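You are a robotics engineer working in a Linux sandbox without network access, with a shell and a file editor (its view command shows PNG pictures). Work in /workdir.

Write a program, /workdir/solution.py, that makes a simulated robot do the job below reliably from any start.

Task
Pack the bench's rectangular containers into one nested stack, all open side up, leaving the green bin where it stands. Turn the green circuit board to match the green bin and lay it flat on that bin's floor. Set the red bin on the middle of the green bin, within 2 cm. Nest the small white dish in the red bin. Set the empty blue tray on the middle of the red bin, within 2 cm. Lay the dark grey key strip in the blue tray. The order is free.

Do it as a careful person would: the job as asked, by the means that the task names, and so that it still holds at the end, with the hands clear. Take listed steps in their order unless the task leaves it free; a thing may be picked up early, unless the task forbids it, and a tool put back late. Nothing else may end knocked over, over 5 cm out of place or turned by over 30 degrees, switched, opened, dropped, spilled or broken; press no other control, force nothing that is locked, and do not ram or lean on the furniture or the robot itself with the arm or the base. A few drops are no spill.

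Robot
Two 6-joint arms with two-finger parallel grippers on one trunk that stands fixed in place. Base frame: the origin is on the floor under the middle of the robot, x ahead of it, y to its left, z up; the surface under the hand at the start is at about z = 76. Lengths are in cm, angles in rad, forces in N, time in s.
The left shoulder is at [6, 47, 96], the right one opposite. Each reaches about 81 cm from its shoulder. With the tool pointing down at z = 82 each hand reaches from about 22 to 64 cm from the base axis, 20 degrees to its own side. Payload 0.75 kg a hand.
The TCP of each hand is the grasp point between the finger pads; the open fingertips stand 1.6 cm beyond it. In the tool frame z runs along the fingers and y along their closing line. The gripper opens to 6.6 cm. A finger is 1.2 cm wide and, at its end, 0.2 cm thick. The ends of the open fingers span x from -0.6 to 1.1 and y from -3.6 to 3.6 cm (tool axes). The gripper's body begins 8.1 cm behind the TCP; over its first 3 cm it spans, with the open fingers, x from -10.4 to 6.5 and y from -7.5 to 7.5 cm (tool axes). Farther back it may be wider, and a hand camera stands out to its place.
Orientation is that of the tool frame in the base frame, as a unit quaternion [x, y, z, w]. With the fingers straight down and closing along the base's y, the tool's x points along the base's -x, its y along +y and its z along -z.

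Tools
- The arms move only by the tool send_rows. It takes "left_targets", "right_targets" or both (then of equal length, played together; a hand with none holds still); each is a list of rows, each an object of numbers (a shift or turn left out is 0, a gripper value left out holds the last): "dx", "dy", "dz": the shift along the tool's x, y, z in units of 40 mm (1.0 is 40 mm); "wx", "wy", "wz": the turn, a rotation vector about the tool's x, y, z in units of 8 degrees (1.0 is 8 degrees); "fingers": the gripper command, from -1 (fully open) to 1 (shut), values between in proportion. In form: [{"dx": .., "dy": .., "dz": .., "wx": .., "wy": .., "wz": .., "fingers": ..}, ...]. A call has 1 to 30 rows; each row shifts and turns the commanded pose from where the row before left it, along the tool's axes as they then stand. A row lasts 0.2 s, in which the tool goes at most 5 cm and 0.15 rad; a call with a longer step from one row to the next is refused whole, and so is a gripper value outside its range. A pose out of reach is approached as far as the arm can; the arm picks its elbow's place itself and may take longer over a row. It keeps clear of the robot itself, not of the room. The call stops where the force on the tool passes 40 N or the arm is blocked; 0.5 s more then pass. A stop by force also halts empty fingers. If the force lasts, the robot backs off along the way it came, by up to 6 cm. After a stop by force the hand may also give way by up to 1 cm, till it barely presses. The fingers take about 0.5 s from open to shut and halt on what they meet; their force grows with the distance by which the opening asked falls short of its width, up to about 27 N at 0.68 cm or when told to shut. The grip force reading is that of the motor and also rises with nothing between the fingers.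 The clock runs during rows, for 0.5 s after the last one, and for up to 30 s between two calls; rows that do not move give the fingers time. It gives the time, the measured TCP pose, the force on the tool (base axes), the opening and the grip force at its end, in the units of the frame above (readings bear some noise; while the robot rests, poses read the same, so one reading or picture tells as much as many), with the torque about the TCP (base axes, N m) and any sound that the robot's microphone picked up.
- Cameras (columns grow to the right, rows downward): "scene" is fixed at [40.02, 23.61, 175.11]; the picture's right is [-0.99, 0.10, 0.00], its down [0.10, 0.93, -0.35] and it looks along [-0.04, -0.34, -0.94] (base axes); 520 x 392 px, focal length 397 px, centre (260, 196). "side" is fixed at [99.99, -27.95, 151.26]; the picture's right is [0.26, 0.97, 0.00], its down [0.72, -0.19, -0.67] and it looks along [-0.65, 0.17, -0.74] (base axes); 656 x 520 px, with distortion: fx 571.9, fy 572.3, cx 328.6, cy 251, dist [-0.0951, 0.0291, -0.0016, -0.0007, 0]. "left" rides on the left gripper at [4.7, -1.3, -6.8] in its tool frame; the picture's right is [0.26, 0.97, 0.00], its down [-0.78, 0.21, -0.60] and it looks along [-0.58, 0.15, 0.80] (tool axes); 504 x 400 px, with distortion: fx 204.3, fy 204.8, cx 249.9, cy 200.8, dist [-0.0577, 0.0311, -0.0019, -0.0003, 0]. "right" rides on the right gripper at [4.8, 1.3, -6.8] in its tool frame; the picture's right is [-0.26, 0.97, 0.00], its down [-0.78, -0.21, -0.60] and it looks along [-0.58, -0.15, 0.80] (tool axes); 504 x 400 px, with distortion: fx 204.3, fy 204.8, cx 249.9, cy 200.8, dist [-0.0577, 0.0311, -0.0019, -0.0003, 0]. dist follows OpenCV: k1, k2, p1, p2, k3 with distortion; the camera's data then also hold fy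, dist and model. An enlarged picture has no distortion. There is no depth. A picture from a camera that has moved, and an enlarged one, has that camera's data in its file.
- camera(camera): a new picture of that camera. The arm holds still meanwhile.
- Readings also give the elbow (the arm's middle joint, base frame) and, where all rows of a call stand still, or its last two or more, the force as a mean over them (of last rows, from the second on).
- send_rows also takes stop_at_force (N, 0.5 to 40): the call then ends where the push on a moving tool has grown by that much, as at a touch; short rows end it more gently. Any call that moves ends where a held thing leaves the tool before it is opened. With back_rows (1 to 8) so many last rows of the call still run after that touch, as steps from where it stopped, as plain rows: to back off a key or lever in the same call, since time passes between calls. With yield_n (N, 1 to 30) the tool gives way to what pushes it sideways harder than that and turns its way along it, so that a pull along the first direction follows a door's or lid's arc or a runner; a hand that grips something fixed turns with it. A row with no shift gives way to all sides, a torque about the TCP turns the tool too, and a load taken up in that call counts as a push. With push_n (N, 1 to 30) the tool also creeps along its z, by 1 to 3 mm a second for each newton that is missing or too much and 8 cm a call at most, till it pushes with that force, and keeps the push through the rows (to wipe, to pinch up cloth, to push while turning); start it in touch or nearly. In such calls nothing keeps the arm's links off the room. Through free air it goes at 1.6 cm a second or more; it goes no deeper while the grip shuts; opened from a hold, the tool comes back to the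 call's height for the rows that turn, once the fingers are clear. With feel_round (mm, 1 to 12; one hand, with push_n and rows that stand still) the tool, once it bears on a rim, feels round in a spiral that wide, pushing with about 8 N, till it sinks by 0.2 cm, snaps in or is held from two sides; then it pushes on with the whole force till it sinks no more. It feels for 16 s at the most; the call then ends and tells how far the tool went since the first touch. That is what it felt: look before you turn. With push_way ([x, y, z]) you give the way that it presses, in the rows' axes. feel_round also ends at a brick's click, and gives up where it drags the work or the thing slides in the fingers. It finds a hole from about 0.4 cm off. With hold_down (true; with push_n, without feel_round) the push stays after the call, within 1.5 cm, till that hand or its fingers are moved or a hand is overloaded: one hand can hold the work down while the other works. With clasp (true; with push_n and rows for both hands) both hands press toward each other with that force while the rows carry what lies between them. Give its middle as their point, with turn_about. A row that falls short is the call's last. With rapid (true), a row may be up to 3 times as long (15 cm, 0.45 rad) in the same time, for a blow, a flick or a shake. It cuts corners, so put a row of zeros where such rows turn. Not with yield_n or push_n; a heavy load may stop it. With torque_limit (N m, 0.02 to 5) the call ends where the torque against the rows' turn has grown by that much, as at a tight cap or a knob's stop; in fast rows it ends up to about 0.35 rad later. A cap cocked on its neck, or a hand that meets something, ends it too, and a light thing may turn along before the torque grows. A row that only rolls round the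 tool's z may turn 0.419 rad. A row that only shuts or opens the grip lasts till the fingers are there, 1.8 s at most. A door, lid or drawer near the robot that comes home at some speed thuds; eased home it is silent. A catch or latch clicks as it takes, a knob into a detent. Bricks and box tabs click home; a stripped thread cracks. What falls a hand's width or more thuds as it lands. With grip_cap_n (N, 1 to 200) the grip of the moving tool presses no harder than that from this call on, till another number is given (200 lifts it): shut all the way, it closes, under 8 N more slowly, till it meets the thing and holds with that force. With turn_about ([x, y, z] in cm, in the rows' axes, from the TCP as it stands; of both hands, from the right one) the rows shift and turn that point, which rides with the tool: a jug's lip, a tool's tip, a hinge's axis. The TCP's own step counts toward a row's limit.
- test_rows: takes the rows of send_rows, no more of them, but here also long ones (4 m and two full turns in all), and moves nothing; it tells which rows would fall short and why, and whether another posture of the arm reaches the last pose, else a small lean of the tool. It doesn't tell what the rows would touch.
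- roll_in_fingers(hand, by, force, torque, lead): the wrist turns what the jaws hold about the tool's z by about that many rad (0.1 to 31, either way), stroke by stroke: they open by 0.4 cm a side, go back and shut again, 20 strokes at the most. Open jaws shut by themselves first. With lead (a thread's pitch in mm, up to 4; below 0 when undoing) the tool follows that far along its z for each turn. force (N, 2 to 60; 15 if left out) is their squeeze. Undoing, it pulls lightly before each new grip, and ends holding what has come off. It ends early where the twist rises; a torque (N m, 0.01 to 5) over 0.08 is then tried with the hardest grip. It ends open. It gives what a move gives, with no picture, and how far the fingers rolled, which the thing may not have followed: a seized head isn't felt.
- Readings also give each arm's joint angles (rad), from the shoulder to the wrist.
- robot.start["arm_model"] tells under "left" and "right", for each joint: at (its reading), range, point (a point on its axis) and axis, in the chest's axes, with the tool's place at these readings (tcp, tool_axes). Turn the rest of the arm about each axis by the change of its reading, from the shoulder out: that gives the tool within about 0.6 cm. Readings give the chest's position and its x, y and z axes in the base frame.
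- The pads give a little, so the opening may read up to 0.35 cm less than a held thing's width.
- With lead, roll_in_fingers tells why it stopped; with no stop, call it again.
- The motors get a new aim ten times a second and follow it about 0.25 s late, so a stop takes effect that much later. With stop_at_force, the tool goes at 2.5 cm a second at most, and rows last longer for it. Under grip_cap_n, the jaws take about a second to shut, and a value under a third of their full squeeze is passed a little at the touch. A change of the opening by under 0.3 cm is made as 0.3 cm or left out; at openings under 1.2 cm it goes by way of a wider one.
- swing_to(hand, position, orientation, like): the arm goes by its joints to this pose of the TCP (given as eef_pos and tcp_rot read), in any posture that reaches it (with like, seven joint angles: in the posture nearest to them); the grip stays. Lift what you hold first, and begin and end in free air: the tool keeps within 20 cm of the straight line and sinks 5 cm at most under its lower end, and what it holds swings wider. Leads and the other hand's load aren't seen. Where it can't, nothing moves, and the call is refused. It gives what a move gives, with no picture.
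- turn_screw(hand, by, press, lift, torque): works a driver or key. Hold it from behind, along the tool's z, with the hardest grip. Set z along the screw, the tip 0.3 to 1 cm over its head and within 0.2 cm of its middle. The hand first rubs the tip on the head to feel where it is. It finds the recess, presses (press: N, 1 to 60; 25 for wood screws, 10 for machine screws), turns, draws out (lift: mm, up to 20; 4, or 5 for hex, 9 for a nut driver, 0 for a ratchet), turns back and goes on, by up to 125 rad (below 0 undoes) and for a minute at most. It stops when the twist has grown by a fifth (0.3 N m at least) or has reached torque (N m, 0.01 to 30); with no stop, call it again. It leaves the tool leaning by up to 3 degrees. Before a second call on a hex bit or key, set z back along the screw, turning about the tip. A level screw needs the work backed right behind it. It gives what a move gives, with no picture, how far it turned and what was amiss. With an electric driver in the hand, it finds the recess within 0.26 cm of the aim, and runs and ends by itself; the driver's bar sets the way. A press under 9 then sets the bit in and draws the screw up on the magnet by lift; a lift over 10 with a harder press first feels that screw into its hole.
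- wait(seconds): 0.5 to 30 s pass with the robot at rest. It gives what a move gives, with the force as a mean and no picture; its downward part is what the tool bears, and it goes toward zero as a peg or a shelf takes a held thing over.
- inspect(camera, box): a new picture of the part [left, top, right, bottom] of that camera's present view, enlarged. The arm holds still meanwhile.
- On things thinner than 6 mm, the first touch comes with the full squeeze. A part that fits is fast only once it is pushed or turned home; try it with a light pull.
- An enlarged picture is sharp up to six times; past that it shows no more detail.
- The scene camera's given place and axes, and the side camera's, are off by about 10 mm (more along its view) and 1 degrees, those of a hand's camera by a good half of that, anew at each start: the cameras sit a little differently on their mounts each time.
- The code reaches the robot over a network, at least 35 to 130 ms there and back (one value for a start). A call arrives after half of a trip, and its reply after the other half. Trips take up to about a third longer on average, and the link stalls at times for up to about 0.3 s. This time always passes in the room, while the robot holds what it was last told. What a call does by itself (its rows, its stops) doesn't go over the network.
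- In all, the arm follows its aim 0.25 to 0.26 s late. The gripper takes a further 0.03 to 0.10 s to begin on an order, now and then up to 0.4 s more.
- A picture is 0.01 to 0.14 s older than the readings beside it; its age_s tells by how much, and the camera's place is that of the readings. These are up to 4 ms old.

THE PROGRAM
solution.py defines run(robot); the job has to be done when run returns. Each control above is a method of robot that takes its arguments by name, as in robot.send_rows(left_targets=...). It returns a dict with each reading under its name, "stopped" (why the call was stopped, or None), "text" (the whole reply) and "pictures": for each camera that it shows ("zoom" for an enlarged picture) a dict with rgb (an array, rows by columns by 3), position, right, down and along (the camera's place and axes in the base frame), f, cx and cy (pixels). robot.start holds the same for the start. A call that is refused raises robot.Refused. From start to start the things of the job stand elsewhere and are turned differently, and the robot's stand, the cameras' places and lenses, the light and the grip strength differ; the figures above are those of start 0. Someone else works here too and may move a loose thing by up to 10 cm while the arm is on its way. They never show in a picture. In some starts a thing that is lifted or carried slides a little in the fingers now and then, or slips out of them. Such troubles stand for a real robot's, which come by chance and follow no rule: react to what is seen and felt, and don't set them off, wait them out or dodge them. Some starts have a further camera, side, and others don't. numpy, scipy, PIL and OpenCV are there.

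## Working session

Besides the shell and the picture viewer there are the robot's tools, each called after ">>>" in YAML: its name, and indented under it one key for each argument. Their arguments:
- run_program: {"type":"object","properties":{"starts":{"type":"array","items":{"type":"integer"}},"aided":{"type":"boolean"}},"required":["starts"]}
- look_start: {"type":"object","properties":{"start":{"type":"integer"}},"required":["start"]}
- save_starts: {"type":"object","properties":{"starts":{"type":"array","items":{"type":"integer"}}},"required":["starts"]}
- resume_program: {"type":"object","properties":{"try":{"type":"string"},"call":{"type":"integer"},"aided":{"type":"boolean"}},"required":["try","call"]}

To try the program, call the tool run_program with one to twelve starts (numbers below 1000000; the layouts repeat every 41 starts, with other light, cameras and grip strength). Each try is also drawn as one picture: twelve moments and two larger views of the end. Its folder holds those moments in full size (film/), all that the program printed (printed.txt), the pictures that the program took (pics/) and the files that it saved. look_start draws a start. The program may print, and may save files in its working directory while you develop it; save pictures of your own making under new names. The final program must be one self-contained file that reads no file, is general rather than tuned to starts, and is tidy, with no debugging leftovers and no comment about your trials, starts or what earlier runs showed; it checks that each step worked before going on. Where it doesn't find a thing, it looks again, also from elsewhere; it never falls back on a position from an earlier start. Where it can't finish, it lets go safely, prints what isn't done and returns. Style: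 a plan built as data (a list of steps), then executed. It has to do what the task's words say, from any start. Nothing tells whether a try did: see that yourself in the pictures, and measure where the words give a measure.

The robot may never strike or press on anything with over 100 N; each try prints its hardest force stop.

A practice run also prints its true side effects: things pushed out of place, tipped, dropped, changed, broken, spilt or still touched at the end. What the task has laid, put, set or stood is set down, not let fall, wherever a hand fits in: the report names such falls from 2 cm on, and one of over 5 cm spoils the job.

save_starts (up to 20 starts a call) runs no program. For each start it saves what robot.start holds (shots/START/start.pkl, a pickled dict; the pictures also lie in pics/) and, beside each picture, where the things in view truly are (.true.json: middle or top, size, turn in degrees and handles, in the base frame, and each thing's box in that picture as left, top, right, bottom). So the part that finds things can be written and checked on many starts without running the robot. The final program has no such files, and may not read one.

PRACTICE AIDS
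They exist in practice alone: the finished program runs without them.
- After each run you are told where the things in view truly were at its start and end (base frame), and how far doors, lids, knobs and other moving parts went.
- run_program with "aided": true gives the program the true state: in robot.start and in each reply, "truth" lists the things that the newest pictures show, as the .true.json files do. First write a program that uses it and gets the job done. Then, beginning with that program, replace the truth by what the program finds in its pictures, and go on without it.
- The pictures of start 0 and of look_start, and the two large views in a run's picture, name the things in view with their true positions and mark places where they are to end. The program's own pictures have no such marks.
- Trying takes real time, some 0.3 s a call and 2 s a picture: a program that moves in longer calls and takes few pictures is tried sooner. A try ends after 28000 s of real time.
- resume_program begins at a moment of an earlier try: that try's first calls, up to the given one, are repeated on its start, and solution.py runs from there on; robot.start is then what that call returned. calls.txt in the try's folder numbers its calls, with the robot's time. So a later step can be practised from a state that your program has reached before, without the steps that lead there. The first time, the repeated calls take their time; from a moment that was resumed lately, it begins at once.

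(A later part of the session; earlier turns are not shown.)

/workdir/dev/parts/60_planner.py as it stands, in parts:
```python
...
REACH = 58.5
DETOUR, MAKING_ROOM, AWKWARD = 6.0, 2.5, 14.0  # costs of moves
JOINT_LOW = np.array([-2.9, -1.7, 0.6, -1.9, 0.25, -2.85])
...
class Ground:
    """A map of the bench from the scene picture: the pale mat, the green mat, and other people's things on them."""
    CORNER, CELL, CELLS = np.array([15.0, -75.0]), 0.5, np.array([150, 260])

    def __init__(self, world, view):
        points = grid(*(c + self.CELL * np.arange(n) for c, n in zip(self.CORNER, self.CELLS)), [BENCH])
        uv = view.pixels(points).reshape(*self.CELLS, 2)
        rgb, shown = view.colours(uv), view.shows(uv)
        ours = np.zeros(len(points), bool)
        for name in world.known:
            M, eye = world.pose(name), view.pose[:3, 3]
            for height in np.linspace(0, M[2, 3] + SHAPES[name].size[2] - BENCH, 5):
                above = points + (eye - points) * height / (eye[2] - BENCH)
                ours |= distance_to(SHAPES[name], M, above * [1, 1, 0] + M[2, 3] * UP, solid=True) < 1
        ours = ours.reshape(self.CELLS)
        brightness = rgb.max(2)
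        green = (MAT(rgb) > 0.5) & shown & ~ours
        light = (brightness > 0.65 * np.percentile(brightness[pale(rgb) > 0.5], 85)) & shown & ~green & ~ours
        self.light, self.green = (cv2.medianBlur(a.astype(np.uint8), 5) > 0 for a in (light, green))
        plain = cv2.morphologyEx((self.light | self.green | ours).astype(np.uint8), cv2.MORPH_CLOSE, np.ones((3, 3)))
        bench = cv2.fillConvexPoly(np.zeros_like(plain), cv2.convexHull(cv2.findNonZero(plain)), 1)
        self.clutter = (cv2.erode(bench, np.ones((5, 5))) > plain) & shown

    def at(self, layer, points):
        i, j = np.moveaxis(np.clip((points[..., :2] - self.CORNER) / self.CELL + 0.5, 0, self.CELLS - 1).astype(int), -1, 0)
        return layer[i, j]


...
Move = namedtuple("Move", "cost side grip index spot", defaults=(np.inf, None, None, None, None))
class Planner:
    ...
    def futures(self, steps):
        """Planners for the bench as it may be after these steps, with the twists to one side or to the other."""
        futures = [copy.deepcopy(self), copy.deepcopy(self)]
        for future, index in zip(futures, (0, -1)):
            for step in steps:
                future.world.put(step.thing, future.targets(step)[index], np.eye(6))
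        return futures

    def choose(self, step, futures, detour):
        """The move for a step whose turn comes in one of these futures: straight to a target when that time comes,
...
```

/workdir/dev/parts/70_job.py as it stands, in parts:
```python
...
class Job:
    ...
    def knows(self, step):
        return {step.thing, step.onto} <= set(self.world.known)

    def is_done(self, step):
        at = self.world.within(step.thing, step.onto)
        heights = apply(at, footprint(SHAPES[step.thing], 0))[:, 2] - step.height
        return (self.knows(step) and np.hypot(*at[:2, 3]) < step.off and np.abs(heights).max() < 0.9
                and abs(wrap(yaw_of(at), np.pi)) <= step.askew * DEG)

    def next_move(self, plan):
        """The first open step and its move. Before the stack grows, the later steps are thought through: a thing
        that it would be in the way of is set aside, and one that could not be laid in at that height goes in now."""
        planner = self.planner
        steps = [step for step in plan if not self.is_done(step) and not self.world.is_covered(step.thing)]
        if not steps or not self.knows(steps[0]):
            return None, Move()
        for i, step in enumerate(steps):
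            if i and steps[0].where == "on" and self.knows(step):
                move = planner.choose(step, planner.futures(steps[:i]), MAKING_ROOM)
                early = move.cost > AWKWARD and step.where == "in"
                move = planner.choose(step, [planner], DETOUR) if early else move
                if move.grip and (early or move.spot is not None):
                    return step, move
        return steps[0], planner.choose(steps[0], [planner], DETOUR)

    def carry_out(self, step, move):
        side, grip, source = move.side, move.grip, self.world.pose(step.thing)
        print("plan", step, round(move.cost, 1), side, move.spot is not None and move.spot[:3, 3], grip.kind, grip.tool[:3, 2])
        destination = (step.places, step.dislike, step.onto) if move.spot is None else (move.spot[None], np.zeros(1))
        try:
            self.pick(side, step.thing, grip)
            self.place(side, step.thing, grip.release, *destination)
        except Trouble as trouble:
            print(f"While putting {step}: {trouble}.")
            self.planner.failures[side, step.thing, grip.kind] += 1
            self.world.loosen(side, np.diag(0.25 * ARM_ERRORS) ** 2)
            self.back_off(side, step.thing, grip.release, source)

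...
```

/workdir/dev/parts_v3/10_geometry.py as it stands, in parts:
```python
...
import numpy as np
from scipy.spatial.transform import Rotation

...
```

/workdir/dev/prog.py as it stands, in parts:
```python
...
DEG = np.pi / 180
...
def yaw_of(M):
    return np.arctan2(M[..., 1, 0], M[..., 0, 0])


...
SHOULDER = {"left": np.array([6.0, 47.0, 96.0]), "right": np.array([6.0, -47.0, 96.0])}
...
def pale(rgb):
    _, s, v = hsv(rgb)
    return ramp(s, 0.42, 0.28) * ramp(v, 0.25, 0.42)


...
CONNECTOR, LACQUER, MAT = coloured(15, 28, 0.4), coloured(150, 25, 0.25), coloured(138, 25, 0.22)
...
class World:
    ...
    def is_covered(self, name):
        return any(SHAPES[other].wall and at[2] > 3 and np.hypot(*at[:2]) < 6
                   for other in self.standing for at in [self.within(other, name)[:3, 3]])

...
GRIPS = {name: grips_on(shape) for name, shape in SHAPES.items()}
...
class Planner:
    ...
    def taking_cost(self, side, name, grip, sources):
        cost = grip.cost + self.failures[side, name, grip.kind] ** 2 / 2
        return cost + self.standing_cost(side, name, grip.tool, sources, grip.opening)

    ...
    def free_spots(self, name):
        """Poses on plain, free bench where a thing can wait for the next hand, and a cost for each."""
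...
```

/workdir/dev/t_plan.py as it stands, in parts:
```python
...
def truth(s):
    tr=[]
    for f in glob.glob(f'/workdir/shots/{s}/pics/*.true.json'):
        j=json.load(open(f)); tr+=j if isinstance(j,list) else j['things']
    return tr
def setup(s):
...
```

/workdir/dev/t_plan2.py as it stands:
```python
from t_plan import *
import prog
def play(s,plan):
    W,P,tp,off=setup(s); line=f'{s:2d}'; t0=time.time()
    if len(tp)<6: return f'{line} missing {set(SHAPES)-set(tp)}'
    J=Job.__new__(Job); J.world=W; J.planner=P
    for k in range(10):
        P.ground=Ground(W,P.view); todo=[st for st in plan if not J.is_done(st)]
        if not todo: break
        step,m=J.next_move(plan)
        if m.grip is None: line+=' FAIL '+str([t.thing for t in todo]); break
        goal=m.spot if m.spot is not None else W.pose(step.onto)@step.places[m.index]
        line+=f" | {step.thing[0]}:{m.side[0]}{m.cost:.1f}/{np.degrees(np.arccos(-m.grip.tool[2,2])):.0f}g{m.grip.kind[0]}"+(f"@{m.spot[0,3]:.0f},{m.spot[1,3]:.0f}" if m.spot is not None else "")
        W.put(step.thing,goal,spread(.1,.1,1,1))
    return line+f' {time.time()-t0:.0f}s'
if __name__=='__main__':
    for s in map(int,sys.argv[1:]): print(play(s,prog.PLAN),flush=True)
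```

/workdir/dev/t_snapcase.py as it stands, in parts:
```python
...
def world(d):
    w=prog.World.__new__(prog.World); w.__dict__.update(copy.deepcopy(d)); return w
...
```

```bash
cd /workdir/dev; export OMP_NUM_THREADS=1 OPENBLAS_NUM_THREADS=1; cat /tmp/pa.txt | tail -4; python -c "
from t_plan2 import *
W,P,tp,off=setup(35)
for n in tp: print(n,tp[n][:3,3],yaw_of(tp[n])/DEG,W.bearer[n])
print(off, len(P.free_spots('circuit board')[0]))
for side in SHOULDER: print(side,sorted((round(float(P.taking_cost(side,'circuit board',g,tp['circuit board'][None])[0]),1),g.kind) for g in GRIPS['circuit board'])[:4])
for t in truth(35):
    if 'card' in t['name']: print(t)
"; grep -E "^plan" /workdir/runs/01*_start35/debug.txt
```

```text
12 | c:l8.7/8g0@36,-6 | c:r1.6/0g0 | r:r0.0/0g0 | w:r1.6/16g9 | b:r1.6/8g6 | k:r4.6/0g4 19s
14 | c:l15.4/8g0@40,8 | c:r6.0/16g0 | k:r7.1/32g1 | r:r2.2/32g0 | w:r5.8/24g6 | b:r6.6/40g7 19s
26 | c:l7.7/8g0@30,9 | c:r1.8/8g0 | k:r4.2/8g0@30,-8 | r:r0.0/0g0 | w:r0.6/0g6 | b:r1.7/8g6 | k:r0.5/0g0 18s
29 | c:l7.9/8g0@38,-4 | c:r1.5/8g0 | b:r7.7/8g7@38,-4 | r:r0.1/8g0 | w:r0.7/0g6 | b:r2.3/8g3 | k:r1.5/16g0 15s
circuit board [47.3 13.2 75.3] 12.0 None
red bin [ 59.8 -34.7  76. ] 0.0 None
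green bin [ 57.8 -15.6  76. ] -158.99999999999997 None
white dish [ 39.3 -27.5  76. ] 96.0 None
blue tray [54.  0. 76.] -2.0 None
key strip [ 40.7 -14.4  76. ] 59.00000000000001 None
(5, 5) 0
left [(0.2, (0, 1)), (0.4, (0, 0)), (0.4, (0, 1)), (0.6, (0, 0))]
right [(inf, (0, 0)), (inf, (0, 0)), (inf, (0, 0)), (inf, (0, 0))]
{'name': 'lot card', 'centre': [41.6, 0.0, 76.1], 'size': [12.7, 7.6, 0.2], 'yaw': -90.0, 'tilt': 0, 'foot_top_z': [76.0, 76.2], 'box': [322, 295, 388, 355]}
{'name': 'lot card', 'centre': [41.6, 0.0, 76.1], 'size': [12.7, 7.6, 0.2], 'yaw': -90.0, 'tilt': 0, 'foot_top_z': [76.0, 76.2], 'box': [268, 223, 324, 289]}
{'name': 'lot card', 'centre': [41.6, 0.0, 76.1], 'size': [12.7, 7.6, 0.2], 'yaw': -90.0, 'tilt': 0, 'foot_top_z': [76.0, 76.2], 'box': [468, -22, 531, 43]}
{'name': 'lot card', 'centre': [41.6, 0.0, 76.1], 'size': [12.7, 7.6, 0.2], 'yaw': -90.0, 'tilt': 0, 'foot_top_z': [76.0, 76.2], 'box': [167, 80, 255, 145]}
plan the circuit board in the green bin 12.6 left [39.  3. 76.] (0, 0) [ 0.    0.14 -0.99]
plan the white dish in the red bin 0.8 right False (6, 0) [-0.   -0.14 -0.99]
plan the key strip in the blue tray 7.0 right False (1, 1) [ 0.41 -0.   -0.91]
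plan the circuit board in the green bin 12.4 left [ 40.5 -12.   76. ] (1, 0) [ 0.41  0.   -0.91]
plan the circuit board in the green bin 2.0 right False (0, 0) [ 0.  0. -1.]
plan the red bin on the green bin 0.6 right False (0, 0) [ 0.28  0.   -0.96]
plan the blue tray on the red bin 3.3 right False (8, 0) [ 0.    0.53 -0.85]
```

```bash
cd /workdir/dev; export OMP_NUM_THREADS=1 OPENBLAS_NUM_THREADS=1; python - <<'EOF'
def sub(path,old,new):
    s=open(path).read(); assert s.count(old)==1,(path,old,s.count(old)); open(path,'w').write(s.replace(old,new))
P='parts/60_planner.py'; J='parts/70_job.py'; G='parts/10_geometry.py'
sub(G,"from scipy.spatial.transform import Rotation","from scipy.ndimage import distance_transform_edt\nfrom scipy.spatial.transform import Rotation")
sub(P,"6.0, 2.5, 14.0","6.0, 2.5, 17.0")
sub(P,'''        green = (MAT(rgb) > 0.5) & shown & ~ours
        light = (brightness > 0.65 * np.percentile(brightness[pale(rgb) > 0.5], 85)) & shown & ~green & ~ours
        self.light, self.green = (cv2.medianBlur(a.astype(np.uint8), 5) > 0 for a in (light, green))
''','''        green = (MAT(rgb) > 0.5) & shown
        light = (brightness > 0.65 * np.percentile(brightness[pale(rgb) > 0.5], 85)) & shown & ~green
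        beside = tuple(distance_transform_edt(ours, return_distances=False, return_indices=True))
        self.light, self.green = (cv2.medianBlur(a[beside].astype(np.uint8), 5) > 0 for a in (light, green))
''')
sub(P,'''"""A map of the bench from the scene picture: the pale mat, the green mat, and other people's things on them."""''',
'''"""A map of the bench from the scene picture: the pale mat, the green mat, and other people's things on them.
    What the job's things hide is taken to be like the bench beside them."""''')
s=open(J).read()
a=s.index('    def next_move('); b=s.index('    def carry_out(')
s=s[:a]+'''    def next_move(self, plan):
        """The first open step and its move, unless a later step has to be seen to before it."""
        planner = self.planner
        steps = [step for step in plan if not self.is_done(step) and not self.world.is_covered(step.thing)]
        if not steps:
            return None, Move()
        move = planner.choose(steps[0], [planner], DETOUR) if self.knows(steps[0]) else Move()
        for i, step in enumerate(steps):
            if i and self.knows(step):
                early = self.early_move(step, steps[:i], blocked=move.cost > AWKWARD)
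                if early.grip:
                    return step, early
        return steps[0], move

    def early_move(self, step, before, blocked):
        """Before the stack grows, a thing that it would be in the way of is set aside. A small thing goes into its
        container at once if it could not be laid in at that height, or if the first step is blocked and needs room."""
        planner = self.planner
        move = planner.choose(step, planner.futures(before), MAKING_ROOM) if before[0].where == "on" else Move(0)
        if step.where == "in" and (blocked or move.cost > AWKWARD):
            return planner.choose(step, [planner], DETOUR)
        return Move() if move.spot is None else move

'''+s[b:]
open(J,'w').write(s)
EOF
./build.sh
(timeout 560 python t_plan2.py $(seq 0 20) > /tmp/pa.txt 2>&1 &) ; timeout 560 python t_plan2.py $(seq 21 40) > /tmp/pb.txt 2>&1; sleep 15; cat /tmp/pa.txt /tmp/pb.txt
```

```text
 0 | c:l7.6/8g0@36,-4 | c:r1.7/8g0 | k:r4.4/8g0@38,-3 | r:r0.1/0g0 | w:r0.8/8g6 | b:r2.5/16g8 | k:r0.5/0g0 20s
 1 | c:r7.0/0g1 | r:r0.0/0g0 | w:r1.0/0g6 | b:r1.8/8g6 | k:r0.7/0g0 6s
 2 | c:l11.6/24g0@40,2 | c:r2.0/0g0 | r:r0.4/16g0 | w:r0.9/8g6 | b:r3.2/16g8 | k:r2.8/16g4 8s
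 3 | c:l7.8/8g0@36,-6 | c:r1.1/0g0 | r:r0.6/8g0 | w:r0.9/8g6 | b:r3.1/8g6 | k:r4.4/0g0 14s
 4 | c:r7.9/24g0 | k:r5.4/16g0@32,-2 | r:r0.0/0g0 | w:r2.5/16g6 | b:r1.6/0g3 | k:r0.2/0g0 21s
 5 | c:l8.0/8g0@38,-4 | c:r1.6/8g0 | r:r0.1/0g0 | w:r0.6/0g6 | b:r2.2/16g6 | k:r1.7/8g0 7s
 6 | c:l8.1/8g0@36,-4 | c:r1.9/8g0 | k:r3.1/0g0@34,-3 | r:r0.1/8g0 | w:r0.7/0g6 | b:r2.0/16g6 | k:r0.8/16g0 17s
 7 | c:l12.3/0g1@40,0 | c:r2.3/8g0 | k:r11.3/8g0@45,-16 | r:r2.0/16g6 | w:r1.7/16g9 | b:r3.8/32g6 | k:r4.6/32g1 23s
 8 | c:l8.0/8g0@38,-4 | c:r1.6/8g0 | r:r0.0/0g0 | w:r1.0/8g9 | b:r2.0/16g6 | k:r0.7/0g0 8s
 9 | c:l10.1/8g1@38,-4 | c:r1.6/8g0 | r:r0.1/0g0 | w:r0.7/8g6 | b:r2.1/8g6 | k:r1.4/24g0 8s
10 | c:l11.0/24g0@40,2 | c:r2.4/0g0 | k:r5.7/8g0@40,-2 | r:r0.4/16g0 | w:r1.5/8g6 | b:r3.3/32g6 | k:r1.4/24g0 17s
11 | c:l11.5/8g1@36,-4 | c:r1.4/8g0 | k:r5.3/16g0@34,-8 | r:r0.1/0g0 | w:r0.9/8g6 | b:r1.7/8g6 | k:r0.5/0g0 16s
12 | c:l8.7/8g0@36,-6 | c:r1.6/0g0 | r:r0.0/0g0 | w:r1.6/16g9 | b:r1.6/8g6 | k:r4.6/0g4 19s
13 | c:l7.5/16g0@33,-9 | c:r1.5/8g0 | r:r0.0/0g0 | w:r0.8/8g6 | b:r1.6/8g6 | k:r2.0/24g0 8s
14 | c:l15.4/8g0@40,8 | c:r4.5/24g0 | k:r7.1/32g1 | r:r2.2/32g0 | w:r5.8/24g6 | b:r6.6/40g7 24s
15 | c:l11.4/8g0@40,-3 | c:r4.2/16g0 | r:r0.4/16g0 | w:r1.0/8g9 | b:r3.3/16g8 | k:r2.7/24g1 17s
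16 | c:l10.6/32g0@40,-9 | c:r1.7/0g0 | k:r3.1/16g0@40,-12 | r:r0.0/0g0 | w:r0.7/0g6 | b:r2.1/16g6 | k:r0.5/0g0 17s
17 | c:l8.6/24g0@32,9 | c:r1.5/8g0 | k:r5.4/8g0@33,-8 | r:r0.0/0g0 | w:r1.0/8g6 | b:r1.8/8g6 | k:r0.3/0g0 19s
18 | c:l10.3/8g0@36,-4 | c:r2.3/8g0 | r:r0.1/8g0 | w:r0.5/0g9 | b:r2.5/8g6 | k:r1.5/16g2 7s
19 | c:l7.5/0g0@36,4 | c:r1.3/8g0 | r:r0.0/0g0 | w:r0.7/8g9 | b:r1.6/8g0 | k:r3.4/8g0 8s
21 | c:l12.2/16g0@40,4 | c:r1.1/8g0 | r:r0.7/0g0 | w:r0.7/8g6 | b:r4.1/24g8 | k:r3.2/24g1 12s
22 | c:l10.0/24g0@40,2 | c:r2.1/0g0 | r:r0.4/16g0 | w:r1.2/8g9 | b:r4.0/32g6 | k:r1.7/24g0 13s
23 | c:r5.1/24g0 | k:r4.4/16g4@32,-10 | r:r0.0/0g0 | w:r0.8/0g6 | b:r1.7/8g6 | k:r0.5/0g0 17s
24 | c:l8.3/8g0@36,-6 | c:r1.1/0g0 | r:r0.5/0g0 | w:r3.8/8g10 | b:r2.5/8g6 | k:r0.4/8g0 8s
25 | c:l12.5/24g0@38,-6 | c:r1.3/0g0 | r:r0.1/0g0 | w:r1.0/0g9 | b:r1.9/16g6 | k:r1.0/16g0 8s
26 | c:l7.7/8g0@30,9 | c:r1.4/8g0 | k:r4.2/8g0@30,-8 | r:r0.0/0g0 | w:r0.6/0g6 | b:r1.7/8g6 | k:r0.5/0g0 20s
27 | c:l8.1/0g0@34,8 | c:r1.6/8g0 | k:r6.1/24g3@34,-3 | r:r0.0/0g0 | w:r1.1/8g9 | b:r1.7/8g6 | k:r0.2/0g0 21s
28 | c:l7.6/16g0@33,-9 | c:r1.5/0g0 | r:r0.0/0g0 | w:r0.9/8g9 | b:r1.7/8g6 | k:r3.5/16g3 8s
29 | c:l7.9/8g0@38,-4 | c:r1.5/8g0 | b:r7.1/8g7@48,-2 | r:r0.1/8g0 | w:r0.7/0g6 | b:r1.8/8g6 | k:r1.0/16g0 20s
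30 | c:l7.8/0g0@34,8 | c:r1.5/8g0 | k:r6.2/8g1@34,-8 | r:r0.1/0g0 | w:r2.5/16g9 | b:r1.7/8g6 | k:r0.3/0g0 22s
31 | c:l8.3/16g0@39,-3 | c:r1.3/0g0 | r:r0.1/0g0 | w:r0.8/8g6 | b:r2.6/8g8 | k:r2.5/16g1 8s
32 | c:l7.7/0g0@34,8 | c:r1.6/8g0 | r:r0.0/0g0 | w:r1.8/16g9 | b:r1.8/8g6 | k:r1.7/16g1 8s
33 | c:l9.1/24g0@38,-3 | c:r1.8/8g0 | b:l7.1/32g6@40,-4 | r:r0.3/16g0 | w:r1.3/8g6 | b:r2.0/8g6 | k:r2.1/24g0 23s
34 | c:l8.0/8g0@36,-4 | c:r1.7/8g0 | r:r0.0/0g0 | w:r1.1/8g9 | b:r2.1/16g6 | k:r0.6/8g0 8s
35 | c:l12.0/0g1@40,2 | c:r1.8/0g0 | k:r4.7/16g0@39,-12 | r:r0.4/16g0 | w:r1.5/8g6 | b:r2.8/24g6 | k:r2.1/24g0 16s
36 | c:l7.5/8g0@38,-4 | c:r1.6/8g0 | r:r0.1/8g0 | w:r0.8/0g6 | b:r2.0/16g6 | k:r1.2/16g0 8s
37 | c:l8.0/0g0@42,0 | c:r1.4/8g0 | k:r7.8/16g2@38,-10 | r:r0.0/0g0 | w:r0.8/0g6 | b:r1.6/8g6 | k:r0.5/0g0 17s
38 | c:l12.1/8g0@42,9 | c:r5.8/24g0 | k:r9.5/8g3@40,2 | r:r0.0/0g0 | w:r1.1/8g9 | b:r1.6/8g6 | k:r0.7/16g0 14s
39 | c:l7.4/8g0@38,-4 | c:r1.6/8g0 | r:r0.1/0g0 | w:r1.5/0g9 | b:r2.9/16g8 | k:r2.0/8g0 7s
40 | c:l8.3/8g0@36,-6 | c:r1.1/0g0 | r:r0.4/0g3 | w:r1.3/8g9 | b:r3.0/8g6 | k:r4.3/0g0 13s
```

>>> run_program:
  starts: [30,31,32,33,37,38,40,26]
  aided: true

```text
start 30: the program ran to its end; ended at 341 s after 194 calls; force stops 0; side effects: none; picture: runs/015_start30/film.png
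truly, at the start (base frame, cm): circuit board middle [40.1, 16.2, 75.8], turned 29.0 degrees; green tested bin top [45.2, -25.9, 76.2], turned -88.0 degrees; red reject bin middle [47.7, -40.4, 79.0], turned -90.0 degrees; green tested bin middle [45.2, -25.9, 79.0], turned -88.0 degrees; screw dish middle [30.1, -41.1, 76.9], turned -120.0 degrees; red reject bin top [47.7, -40.4, 76.2], turned -90.0 degrees; key strip tray middle [53.0, -9.7, 77.1], turned -92.0 degrees; silicone key strip middle [31.4, -26.0, 76.4], turned 69.0 degrees; key strip tray top [53.0, -9.7, 76.2], turned -92.0 degrees; lot card middle [31.6, -10.0, 76.1], turned -90.0 degrees; panel housing middle [31.9, -64.9, 77.5], turned -90.0 degrees; panel housing middle [38.9, -64.9, 77.5], turned -90.0 degrees; panel housing middle [46.0, -65.2, 77.5], turned -90.0 degrees; inspection stamp middle [35.0, 33.5, 79.2], turned 0.0 degrees
truly, at the end (base frame, cm): circuit board middle [45.0, -25.9, 76.9], turned 0.0 degrees; green tested bin top [45.2, -25.9, 76.2], turned -88.0 degrees; red reject bin middle [45.3, -26.1, 85.0], turned -97.0 degrees; green tested bin middle [45.2, -25.9, 79.0], turned -88.0 degrees; screw dish middle [45.6, -25.3, 83.3], turned 173.0 degrees; red reject bin top [45.3, -26.1, 82.2], turned -97.0 degrees; key strip tray middle [45.6, -26.0, 89.1], turned -80.0 degrees; silicone key strip middle [45.8, -26.0, 88.8], turned 10.0 degrees; key strip tray top [45.6, -26.0, 88.2], turned -80.0 degrees; inspection stamp middle [35.0, 33.5, 79.2], turned 0.0 degrees; panel housing middle [31.9, -64.9, 77.5], turned -90.0 degrees; panel housing middle [38.9, -64.9, 77.5], turned -90.0 degrees; ink pad middle [48.5, 34.2, 76.1], turned -90.0 degrees; panel housing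 middle [46.0, -65.2, 77.5], turned -90.0 degrees; tester mains plug middle [64.5, 38.8, 81.9], turned 0.0 degrees; screwdriver bit middle [36.6, -87.8, 77.1], turned to -0.0 degrees (shut 0.0, open 360.0)
truly, parts that move: screwdriver bit turns from 0 (shut) to 360 (open) degrees: -0 at the start, -0 to -0 on the way, -0 at the end; tester lid turns from 0 (shut) to 100 (open) degrees: -0 at the start, -0 to -0 on the way, -0 at the end; test button slides from 0 (shut) to 4 (open) mm: -0 at the start, -0 to -0 on the way, -0 at the end; tester power switch turns from -12 (shut) to 12 (open) degrees: -12 at the start, -12 to -12 on the way, -12 at the end
clean

start 31: the program ran to its end; ended at 341 s after 196 calls; force stops 0; side effects: none; picture: runs/015_start31/film.png
truly, at the start (base frame, cm): circuit board middle [47.8, 23.3, 75.8], turned -59.0 degrees; green tested bin top [53.0, -22.0, 76.2], turned -90.0 degrees; red reject bin middle [56.0, -35.9, 79.0], turned -90.0 degrees; green tested bin middle [53.0, -22.0, 79.0], turned -90.0 degrees; screw dish middle [36.0, -38.5, 76.9], turned 93.0 degrees; red reject bin top [56.0, -35.9, 76.2], turned -90.0 degrees; key strip tray middle [54.7, -9.4, 77.1], turned -92.0 degrees; silicone key strip middle [38.6, -25.9, 76.4], turned 66.0 degrees; key strip tray top [54.7, -9.4, 76.2], turned -92.0 degrees; lot card middle [36.6, -5.0, 76.1], turned -90.0 degrees; panel housing middle [36.9, -59.9, 77.5], turned -90.0 degrees; panel housing middle [43.9, -59.9, 77.5], turned -90.0 degrees; panel housing middle [51.0, -60.2, 77.5], turned -90.0 degrees
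truly, at the end (base frame, cm): circuit board middle [53.4, -22.0, 76.9], turned 176.0 degrees; green tested bin top [53.0, -22.0, 76.2], turned -90.0 degrees; red reject bin middle [53.1, -22.0, 85.0], turned -81.0 degrees; green tested bin middle [53.0, -22.0, 79.0], turned -90.0 degrees; screw dish middle [53.1, -22.0, 83.3], turned 9.0 degrees; red reject bin top [53.1, -22.0, 82.2], turned -81.0 degrees; key strip tray middle [53.4, -22.0, 89.1], turned -97.0 degrees; silicone key strip middle [53.2, -22.2, 88.8], turned -7.0 degrees; key strip tray top [53.4, -22.0, 88.2], turned -97.0 degrees; inspection stamp middle [40.0, 38.5, 79.2], turned 0.0 degrees; panel housing middle [36.9, -59.9, 77.5], turned -90.0 degrees; panel housing middle [43.9, -59.9, 77.5], turned -90.0 degrees; ink pad middle [53.5, 39.2, 76.1], turned -90.0 degrees; panel housing middle [51.0, -60.2, 77.5], turned -90.0 degrees; screwdriver bit middle [41.6, -82.8, 77.1], turned to -0.0 degrees (shut 0.0, open 360.0); torque ring middle [44.9, -82.8, 77.1], turned to 0.0 degrees (shut -90.0, open 90.0)
truly, parts that move: screwdriver bit turns from 0 (shut) to 360 (open) degrees: -0 at the start, -0 to -0 on the way, -0 at the end; torque ring turns from -90 (shut) to 90 (open) degrees: 0 at the start, 0 to 0 on the way, 0 at the end; tester lid turns from 0 (shut) to 100 (open) degrees: -0 at the start, -0 to -0 on the way, -0 at the end; test button slides from 0 (shut) to 4 (open) mm: -0 at the start, -0 to -0 on the way, -0 at the end; tester power switch turns from -12 (shut) to 12 (open) degrees: -12 at the start, -12 to -12 on the way, -12 at the end
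[23] STOP stopped in row 6 (left hand): the held thing left the tool; the commanded pose is now the measured o; While putting the circuit board in the green bin: the left arm did not finish its move: stopped in row 6 (left

start 32: the program ran to its end; ended at 293 s after 174 calls; force stops 0; side effects: none; picture: runs/015_start32/film.png
truly, at the start (base frame, cm): circuit board middle [38.7, 8.5, 75.8], turned -4.0 degrees; green tested bin top [46.8, -29.0, 76.2], turned -82.0 degrees; red reject bin middle [46.0, -43.0, 79.0], turned -90.0 degrees; green tested bin middle [46.8, -29.0, 79.0], turned -82.0 degrees; screw dish middle [30.4, -43.7, 76.9], turned 44.0 degrees; red reject bin top [46.0, -43.0, 76.2], turned -90.0 degrees; key strip tray middle [52.8, -10.0, 77.1], turned -92.0 degrees; silicone key strip middle [32.3, -24.0, 76.4], turned -74.0 degrees; key strip tray top [52.8, -10.0, 76.2], turned -92.0 degrees; lot card middle [31.6, -10.0, 76.1], turned -90.0 degrees; panel housing middle [31.9, -64.9, 77.5], turned -90.0 degrees; panel housing middle [38.9, -64.9, 77.5], turned -90.0 degrees; inspection stamp middle [35.0, 33.5, 79.2], turned 0.0 degrees; panel housing middle [46.0, -65.2, 77.5], turned -90.0 degrees
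truly, at the end (base frame, cm): circuit board middle [46.4, -29.0, 76.9], turned 6.0 degrees; green tested bin top [46.8, -29.0, 76.2], turned -82.0 degrees; red reject bin middle [47.0, -28.9, 85.0], turned -91.0 degrees; green tested bin middle [46.8, -29.0, 79.0], turned -82.0 degrees; screw dish middle [47.0, -28.1, 83.3], turned -1.0 degrees; red reject bin top [47.0, -28.9, 82.2], turned -91.0 degrees; key strip tray middle [47.2, -28.6, 89.1], turned -74.0 degrees; silicone key strip middle [47.2, -28.6, 88.8], turned -164.0 degrees; key strip tray top [47.2, -28.6, 88.2], turned -74.0 degrees; inspection stamp middle [35.0, 33.5, 79.2], turned 0.0 degrees; panel housing middle [31.9, -64.9, 77.5], turned -90.0 degrees; panel housing middle [38.9, -64.9, 77.5], turned -90.0 degrees; ink pad middle [48.5, 34.2, 76.1], turned -90.0 degrees; panel housing middle [46.0, -65.2, 77.5], turned -90.0 degrees; screwdriver bit middle [36.6, -87.8, 77.1], turned to -0.0 degrees (shut 0.0, open 360.0); screw shaker plate middle [54.6, -75.0, 77.0], turned -90.0 degrees
truly, parts that move: screwdriver bit turns from 0 (shut) to 360 (open) degrees: -0 at the start, -0 to -0 on the way, -0 at the end; tester lid turns from 0 (shut) to 100 (open) degrees: -0 at the start, -0 to -0 on the way, -0 at the end; test button slides from 0 (shut) to 4 (open) mm: -0 at the start, -0 to -0 on the way, -0 at the end; spring test pins slides from 0 (shut) to 2 (open) mm: -0 at the start, -0 to -0 on the way, -0 at the end; tester power switch turns from -12 (shut) to 12 (open) degrees: -12 at the start, -12 to -12 on the way, -12 at the end
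clean

start 33: the program ran to its end; ended at 331 s after 195 calls; force stops 0; side effects: none; picture: runs/015_start33/film.png
truly, at the start (base frame, cm): circuit board middle [61.5, 20.5, 75.8], turned -140.0 degrees; green tested bin top [57.7, -15.5, 76.2], turned 80.0 degrees; red reject bin middle [59.3, -32.8, 79.0], turned -90.0 degrees; green tested bin middle [57.7, -15.5, 79.0], turned 80.0 degrees; screw dish middle [41.0, -34.2, 76.9], turned 79.0 degrees; red reject bin top [59.3, -32.8, 76.2], turned -90.0 degrees; key strip tray middle [55.5, -1.2, 77.1], turned -92.0 degrees; silicone key strip middle [41.5, -18.9, 76.4], turned -129.0 degrees; key strip tray top [55.5, -1.2, 76.2], turned -92.0 degrees; inspection stamp middle [45.0, 43.5, 79.2], turned 0.0 degrees; ink pad middle [58.5, 44.2, 76.1], turned -90.0 degrees; panel housing middle [41.9, -54.9, 77.5], turned -90.0 degrees; panel housing middle [48.9, -54.9, 77.5], turned -90.0 degrees; panel housing middle [56.0, -55.2, 77.5], turned -90.0 degrees; tester mains plug middle [74.5, 48.8, 81.9], turned 0.0 degrees
truly, at the end (base frame, cm): circuit board middle [58.2, -15.5, 76.9], turned 170.0 degrees; green tested bin top [57.7, -15.5, 76.2], turned 80.0 degrees; red reject bin middle [57.9, -15.4, 85.0], turned -90.0 degrees; green tested bin middle [57.7, -15.5, 79.0], turned 80.0 degrees; screw dish middle [57.8, -16.5, 83.3], turned 180.0 degrees; red reject bin top [57.9, -15.4, 82.2], turned -90.0 degrees; key strip tray middle [58.0, -15.3, 89.1], turned -73.0 degrees; silicone key strip middle [58.0, -15.4, 88.8], turned -164.0 degrees; key strip tray top [58.0, -15.3, 88.2], turned -73.0 degrees; inspection stamp middle [45.0, 43.5, 79.2], turned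 0.0 degrees; panel housing middle [41.9, -54.9, 77.5], turned -90.0 degrees; panel housing middle [48.9, -54.9, 77.5], turned -90.0 degrees; screwdriver bit middle [46.6, -77.8, 77.1], turned to -0.0 degrees (shut 0.0, open 360.0); ink pad middle [58.5, 44.2, 76.1], turned -90.0 degrees; panel housing middle [56.0, -55.2, 77.5], turned -90.0 degrees; torque ring middle [49.9, -77.8, 77.1], turned to -0.0 degrees (shut -90.0, open 90.0)
truly, parts that move: screwdriver bit turns from 0 (shut) to 360 (open) degrees: -0 at the start, -0 to -0 on the way, -0 at the end; torque ring turns from -90 (shut) to 90 (open) degrees: -0 at the start, -0 to -0 on the way, -0 at the end; tester lid turns from 0 (shut) to 100 (open) degrees: -0 at the start, -0 to -0 on the way, -0 at the end; tester power switch turns from -12 (shut) to 12 (open) degrees: -12 at the start, -12 to -12 on the way, -12 at the end; test button slides from 0 (shut) to 4 (open) mm: -0 at the start, -0 to -0 on the way, -0 at the end
clean

start 37: the program ran to its end; ended at 452 s after 246 calls; force stops 2, the hardest at 48 N; side effects: screw dish tipped; tester switch was changed; picture: runs/015_start37/film.png
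truly, at the start (base frame, cm): circuit board middle [37.9, 18.0, 75.8], turned -108.0 degrees; green tested bin top [48.0, -27.0, 76.2], turned -90.0 degrees; red reject bin middle [50.8, -43.4, 79.0], turned -90.0 degrees; green tested bin middle [48.0, -27.0, 79.0], turned -90.0 degrees; screw dish middle [32.9, -43.2, 76.9], turned 176.0 degrees; red reject bin top [50.8, -43.4, 76.2], turned -90.0 degrees; key strip tray middle [50.3, -14.0, 77.1], turned -92.0 degrees; silicone key strip middle [34.5, -25.7, 76.4], turned 84.0 degrees; key strip tray top [50.3, -14.0, 76.2], turned -92.0 degrees; inspection stamp middle [35.0, 33.5, 79.2], turned 0.0 degrees; ink pad middle [48.5, 34.2, 76.1], turned -90.0 degrees; tester mains plug middle [64.5, 38.8, 81.9], turned 0.0 degrees; panel housing middle [31.9, -64.9, 77.5], turned -90.0 degrees; panel housing middle [38.9, -64.9, 77.5], turned -90.0 degrees; supply mains plug middle [74.5, 38.8, 81.9], turned 0.0 degrees; panel housing middle [46.0, -65.2, 77.5], turned -90.0 degrees
truly, at the end (base frame, cm): circuit board middle [47.4, -26.9, 76.9], turned -3.0 degrees; green tested bin top [48.0, -27.0, 76.2], turned -90.0 degrees; red reject bin middle [48.1, -27.1, 85.0], turned -81.0 degrees; green tested bin middle [48.0, -27.0, 79.0], turned -90.0 degrees; screw dish middle [43.8, -28.1, 85.4], turned -171.0 degrees; red reject bin top [48.1, -27.1, 82.2], turned -81.0 degrees; key strip tray middle [50.3, -14.0, 77.1], turned -92.0 degrees; silicone key strip middle [50.4, -14.0, 76.8], turned 154.0 degrees; key strip tray top [50.3, -14.0, 76.2], turned -92.0 degrees; inspection stamp middle [35.0, 33.5, 79.2], turned 0.0 degrees; panel housing middle [31.9, -64.9, 77.5], turned -90.0 degrees;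 panel housing middle [38.9, -64.9, 77.5], turned -90.0 degrees; ink pad middle [48.5, 34.2, 76.1], turned -90.0 degrees; panel housing middle [46.0, -65.2, 77.5], turned -90.0 degrees; tester mains plug middle [64.5, 38.8, 81.9], turned 0.0 degrees; screw shaker plate middle [54.6, -75.0, 77.0], turned -90.0 degrees
truly, parts that move: screwdriver bit turns from 0 (shut) to 360 (open) degrees: -0 at the start, -0 to -0 on the way, -0 at the end; tester lid turns from 0 (shut) to 100 (open) degrees: -0 at the start, -0 to -0 on the way, -0 at the end; test button slides from 0 (shut) to 4 (open) mm: -0 at the start, -0 to -0 on the way, -0 at the end; tester power switch turns from -12 (shut) to 12 (open) degrees: -12 at the start, -12 to 12 on the way, 12 at the end
[55] STOP stopped in row 7 (right hand): the held thing left the tool; the commanded pose is now the measured ; While putting the circuit board in the green bin: the right arm did not finish its move: stopped in row 7 (rig; [149] STOP stopped in row 23 (right hand): the held thing left the tool; the commanded pose is now the measure; While putting the white dish in the red bin: the right arm did not finish its move: stopped in row 23 (right h; While putting the white dish in the red bin: the white dish is not seen where it was.; [187] STOP stopped in row 3 (right hand): the force on the tool passed its limit at 48 N (the readings are fro; While putting the white dish in the red bin: the righ

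start 38: the program ran to its end; ended at 419 s after 230 calls; force stops 0; side effects: none; picture: runs/015_start38/film.png
truly, at the start (base frame, cm): circuit board middle [39.0, 15.6, 75.8], turned 178.0 degrees; green tested bin top [45.2, -28.2, 76.2], turned -79.0 degrees; red reject bin middle [45.8, -42.7, 79.0], turned -90.0 degrees; green tested bin middle [45.2, -28.2, 79.0], turned -79.0 degrees; screw dish middle [31.1, -44.7, 76.9], turned -67.0 degrees; red reject bin top [45.8, -42.7, 76.2], turned -90.0 degrees; key strip tray middle [48.0, -8.9, 77.1], turned -92.0 degrees; silicone key strip middle [33.0, -25.0, 76.4], turned -90.0 degrees; key strip tray top [48.0, -8.9, 76.2], turned -92.0 degrees; inspection stamp middle [35.0, 33.5, 79.2], turned 0.0 degrees; ink pad middle [48.5, 34.2, 76.1], turned -90.0 degrees; tester mains plug middle [64.5, 38.8, 81.9], turned 0.0 degrees; panel housing middle [38.9, -64.9, 77.5], turned -90.0 degrees; panel housing middle [31.9, -64.9, 77.5], turned -90.0 degrees; panel housing middle [46.0, -65.2, 77.5], turned -90.0 degrees; supply mains plug middle [74.5, 38.8, 81.9], turned 0.0 degrees
truly, at the end (base frame, cm): circuit board middle [45.5, -28.2, 76.9], turned -169.0 degrees; green tested bin top [45.2, -28.2, 76.2], turned -79.0 degrees; red reject bin middle [45.3, -28.0, 85.0], turned -89.0 degrees; green tested bin middle [45.2, -28.2, 79.0], turned -79.0 degrees; screw dish middle [45.2, -28.0, 83.3], turned 1.0 degrees; red reject bin top [45.3, -28.0, 82.2], turned -89.0 degrees; key strip tray middle [45.5, -27.9, 89.1], turned -107.0 degrees; silicone key strip middle [45.4, -28.1, 88.8], turned 163.0 degrees; key strip tray top [45.5, -27.9, 88.2], turned -107.0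 degrees; inspection stamp middle [35.0, 33.5, 79.2], turned 0.0 degrees; panel housing middle [31.9, -64.9, 77.5], turned -90.0 degrees; panel housing middle [38.9, -64.9, 77.5], turned -90.0 degrees; ink pad middle [48.5, 34.2, 76.1], turned -90.0 degrees; panel housing middle [46.0, -65.2, 77.5], turned -90.0 degrees; tester mains plug middle [64.5, 38.8, 81.9], turned 0.0 degrees; screw shaker plate middle [54.6, -75.0, 77.0], turned -90.0 degrees
truly, parts that move: screwdriver bit turns from 0 (shut) to 360 (open) degrees: -0 at the start, -0 to -0 on the way, -0 at the end; tester lid turns from 0 (shut) to 100 (open) degrees: -0 at the start, -0 to -0 on the way, -0 at the end; tester power switch turns from -12 (shut) to 12 (open) degrees: -12 at the start, -12 to -12 on the way, -12 at the end; test button slides from 0 (shut) to 4 (open) mm: -0 at the start, -0 to -0 on the way, -0 at the end
[53] STOP stopped in row 8 (right hand): the held thing left the tool; the commanded pose is now the measured ; While putting the circuit board in the green bin: the right arm did not finish its move: stopped in row 8 (rig; While putting the key strip in the blue tray: the key strip is not seen where it was.

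start 40: the program ran to its end; ended at 359 s after 215 calls; force stops 0; side effects: none; picture: runs/015_start40/film.png
truly, at the start (base frame, cm): circuit board middle [44.4, 13.6, 75.8], turned -24.0 degrees; green tested bin top [48.6, -25.5, 76.2], turned 176.0 degrees; red reject bin middle [47.6, -44.7, 79.0], turned -90.0 degrees; green tested bin middle [48.6, -25.5, 79.0], turned 176.0 degrees; screw dish middle [31.3, -45.7, 76.9], turned 1.0 degrees; red reject bin top [47.6, -44.7, 76.2], turned -90.0 degrees; key strip tray middle [51.9, -8.5, 77.1], turned -92.0 degrees; silicone key strip middle [30.5, -26.9, 76.4], turned -133.0 degrees; key strip tray top [51.9, -8.5, 76.2], turned -92.0 degrees; inspection stamp middle [35.0, 33.5, 79.2], turned 0.0 degrees; ink pad middle [48.5, 34.2, 76.1], turned -90.0 degrees; tester mains plug middle [64.5, 38.8, 81.9], turned 0.0 degrees; panel housing middle [38.9, -64.9, 77.5], turned -90.0 degrees; panel housing middle [46.0, -65.2, 77.5], turned -90.0 degrees; panel housing middle [31.9, -64.9, 77.5], turned -90.0 degrees; supply mains plug middle [74.5, 38.8, 81.9], turned 0.0 degrees
truly, at the end (base frame, cm): circuit board middle [48.8, -25.2, 76.9], turned -94.0 degrees; green tested bin top [48.6, -25.5, 76.2], turned 177.0 degrees; red reject bin middle [48.7, -25.1, 85.0], turned -12.0 degrees; green tested bin middle [48.6, -25.5, 79.0], turned 177.0 degrees; screw dish middle [48.7, -25.0, 83.3], turned 78.0 degrees; red reject bin top [48.7, -25.1, 82.2], turned -12.0 degrees; key strip tray middle [48.3, -25.0, 89.1], turned -29.0 degrees; silicone key strip middle [48.2, -24.7, 88.8], turned -119.0 degrees; key strip tray top [48.3, -25.0, 88.2], turned -29.0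 degrees; inspection stamp middle [35.0, 33.5, 79.2], turned 0.0 degrees; panel housing middle [31.9, -64.9, 77.5], turned -90.0 degrees; panel housing middle [38.9, -64.9, 77.5], turned -90.0 degrees; ink pad middle [48.5, 34.2, 76.1], turned -90.0 degrees; panel housing middle [46.0, -65.2, 77.5], turned -90.0 degrees; tester mains plug middle [64.5, 38.8, 81.9], turned 0.0 degrees; screw shaker plate middle [54.6, -75.0, 77.0], turned -90.0 degrees
truly, parts that move: screwdriver bit turns from 0 (shut) to 360 (open) degrees: -0 at the start, -0 to -0 on the way, -0 at the end; tester lid turns from 0 (shut) to 100 (open) degrees: -0 at the start, -0 to -0 on the way, -0 at the end; test button slides from 0 (shut) to 4 (open) mm: -0 at the start, -0 to -0 on the way, -0 at the end; tester power switch turns from -12 (shut) to 12 (open) degrees: -12 at the start, -12 to -12 on the way, -12 at the end
While putting the blue tray on the red bin: the blue tray does not stay put in the fingers.

start 26: the program ran to its end; ended at 411 s after 225 calls; force stops 0; side effects: none; picture: runs/015_start26/film.png
truly, at the start (base frame, cm): circuit board middle [46.2, 15.9, 75.8], turned -6.0 degrees; green tested bin top [48.0, -27.0, 76.2], turned -90.0 degrees; red reject bin middle [50.9, -42.5, 79.0], turned -90.0 degrees; green tested bin middle [48.0, -27.0, 79.0], turned -90.0 degrees; screw dish middle [35.6, -45.1, 76.9], turned 168.0 degrees; red reject bin top [50.9, -42.5, 76.2], turned -90.0 degrees; key strip tray middle [52.0, -10.3, 77.1], turned -92.0 degrees; silicone key strip middle [34.0, -26.3, 76.4], turned 80.0 degrees; key strip tray top [52.0, -10.3, 76.2], turned -92.0 degrees; inspection stamp middle [35.0, 33.5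, 79.2], turned 0.0 degrees; ink pad middle [48.5, 34.2, 76.1], turned -90.0 degrees; tester mains plug middle [64.5, 38.8, 81.9], turned 0.0 degrees; lot card middle [31.6, -10.0, 76.1], turned -90.0 degrees; panel housing middle [31.9, -64.9, 77.5], turned -90.0 degrees; panel housing middle [38.9, -64.9, 77.5], turned -90.0 degrees; supply mains plug middle [74.5, 38.8, 81.9], turned 0.0 degrees
truly, at the end (base frame, cm): circuit board middle [47.7, -26.9, 76.9], turned -3.0 degrees; green tested bin top [48.0, -27.0, 76.2], turned -90.0 degrees; red reject bin middle [48.1, -27.1, 85.0], turned -81.0 degrees; green tested bin middle [48.0, -27.0, 79.0], turned -90.0 degrees; screw dish middle [47.9, -27.2, 83.3], turned -172.0 degrees; red reject bin top [48.1, -27.1, 82.2], turned -81.0 degrees; key strip tray middle [48.3, -27.3, 89.1], turned -98.0 degrees; silicone key strip middle [48.2, -27.3, 88.8], turned -8.0 degrees; key strip tray top [48.3, -27.3, 88.2], turned -98.0 degrees; inspection stamp middle [35.0, 33.5, 79.2], turned 0.0 degrees; panel housing middle [31.9, -64.9, 77.5], turned -90.0 degrees; panel housing middle [38.9, -64.9, 77.5], turned -90.0 degrees; ink pad middle [48.5, 34.2, 76.1], turned -90.0 degrees; panel housing middle [46.0, -65.2, 77.5], turned -90.0 degrees; tester mains plug middle [64.5, 38.8, 81.9], turned 0.0 degrees; screwdriver bit middle [36.6, -87.8, 77.1], turned to -0.0 degrees (shut 0.0, open 360.0)
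truly, parts that move: screwdriver bit turns from 0 (shut) to 360 (open) degrees: -0 at the start, -0 to -0 on the way, -0 at the end; tester lid turns from 0 (shut) to 100 (open) degrees: -0 at the start, -0 to -0 on the way, -0 at the end; test button slides from 0 (shut) to 4 (open) mm: -0 at the start, -0 to -0 on the way, -0 at the end; tester power switch turns from -12 (shut) to 12 (open) degrees: -12 at the start, -12 to -12 on the way, -12 at the end
While putting the circuit board in the green bin: the circuit board is not seen where it was.; [34] STOP stopped in row 6 (left hand): the held thing left the tool; the commanded pose is now the measured o; While putting the circuit board in the green bin: the left arm did not finish its move: stopped in row 6 (left
```

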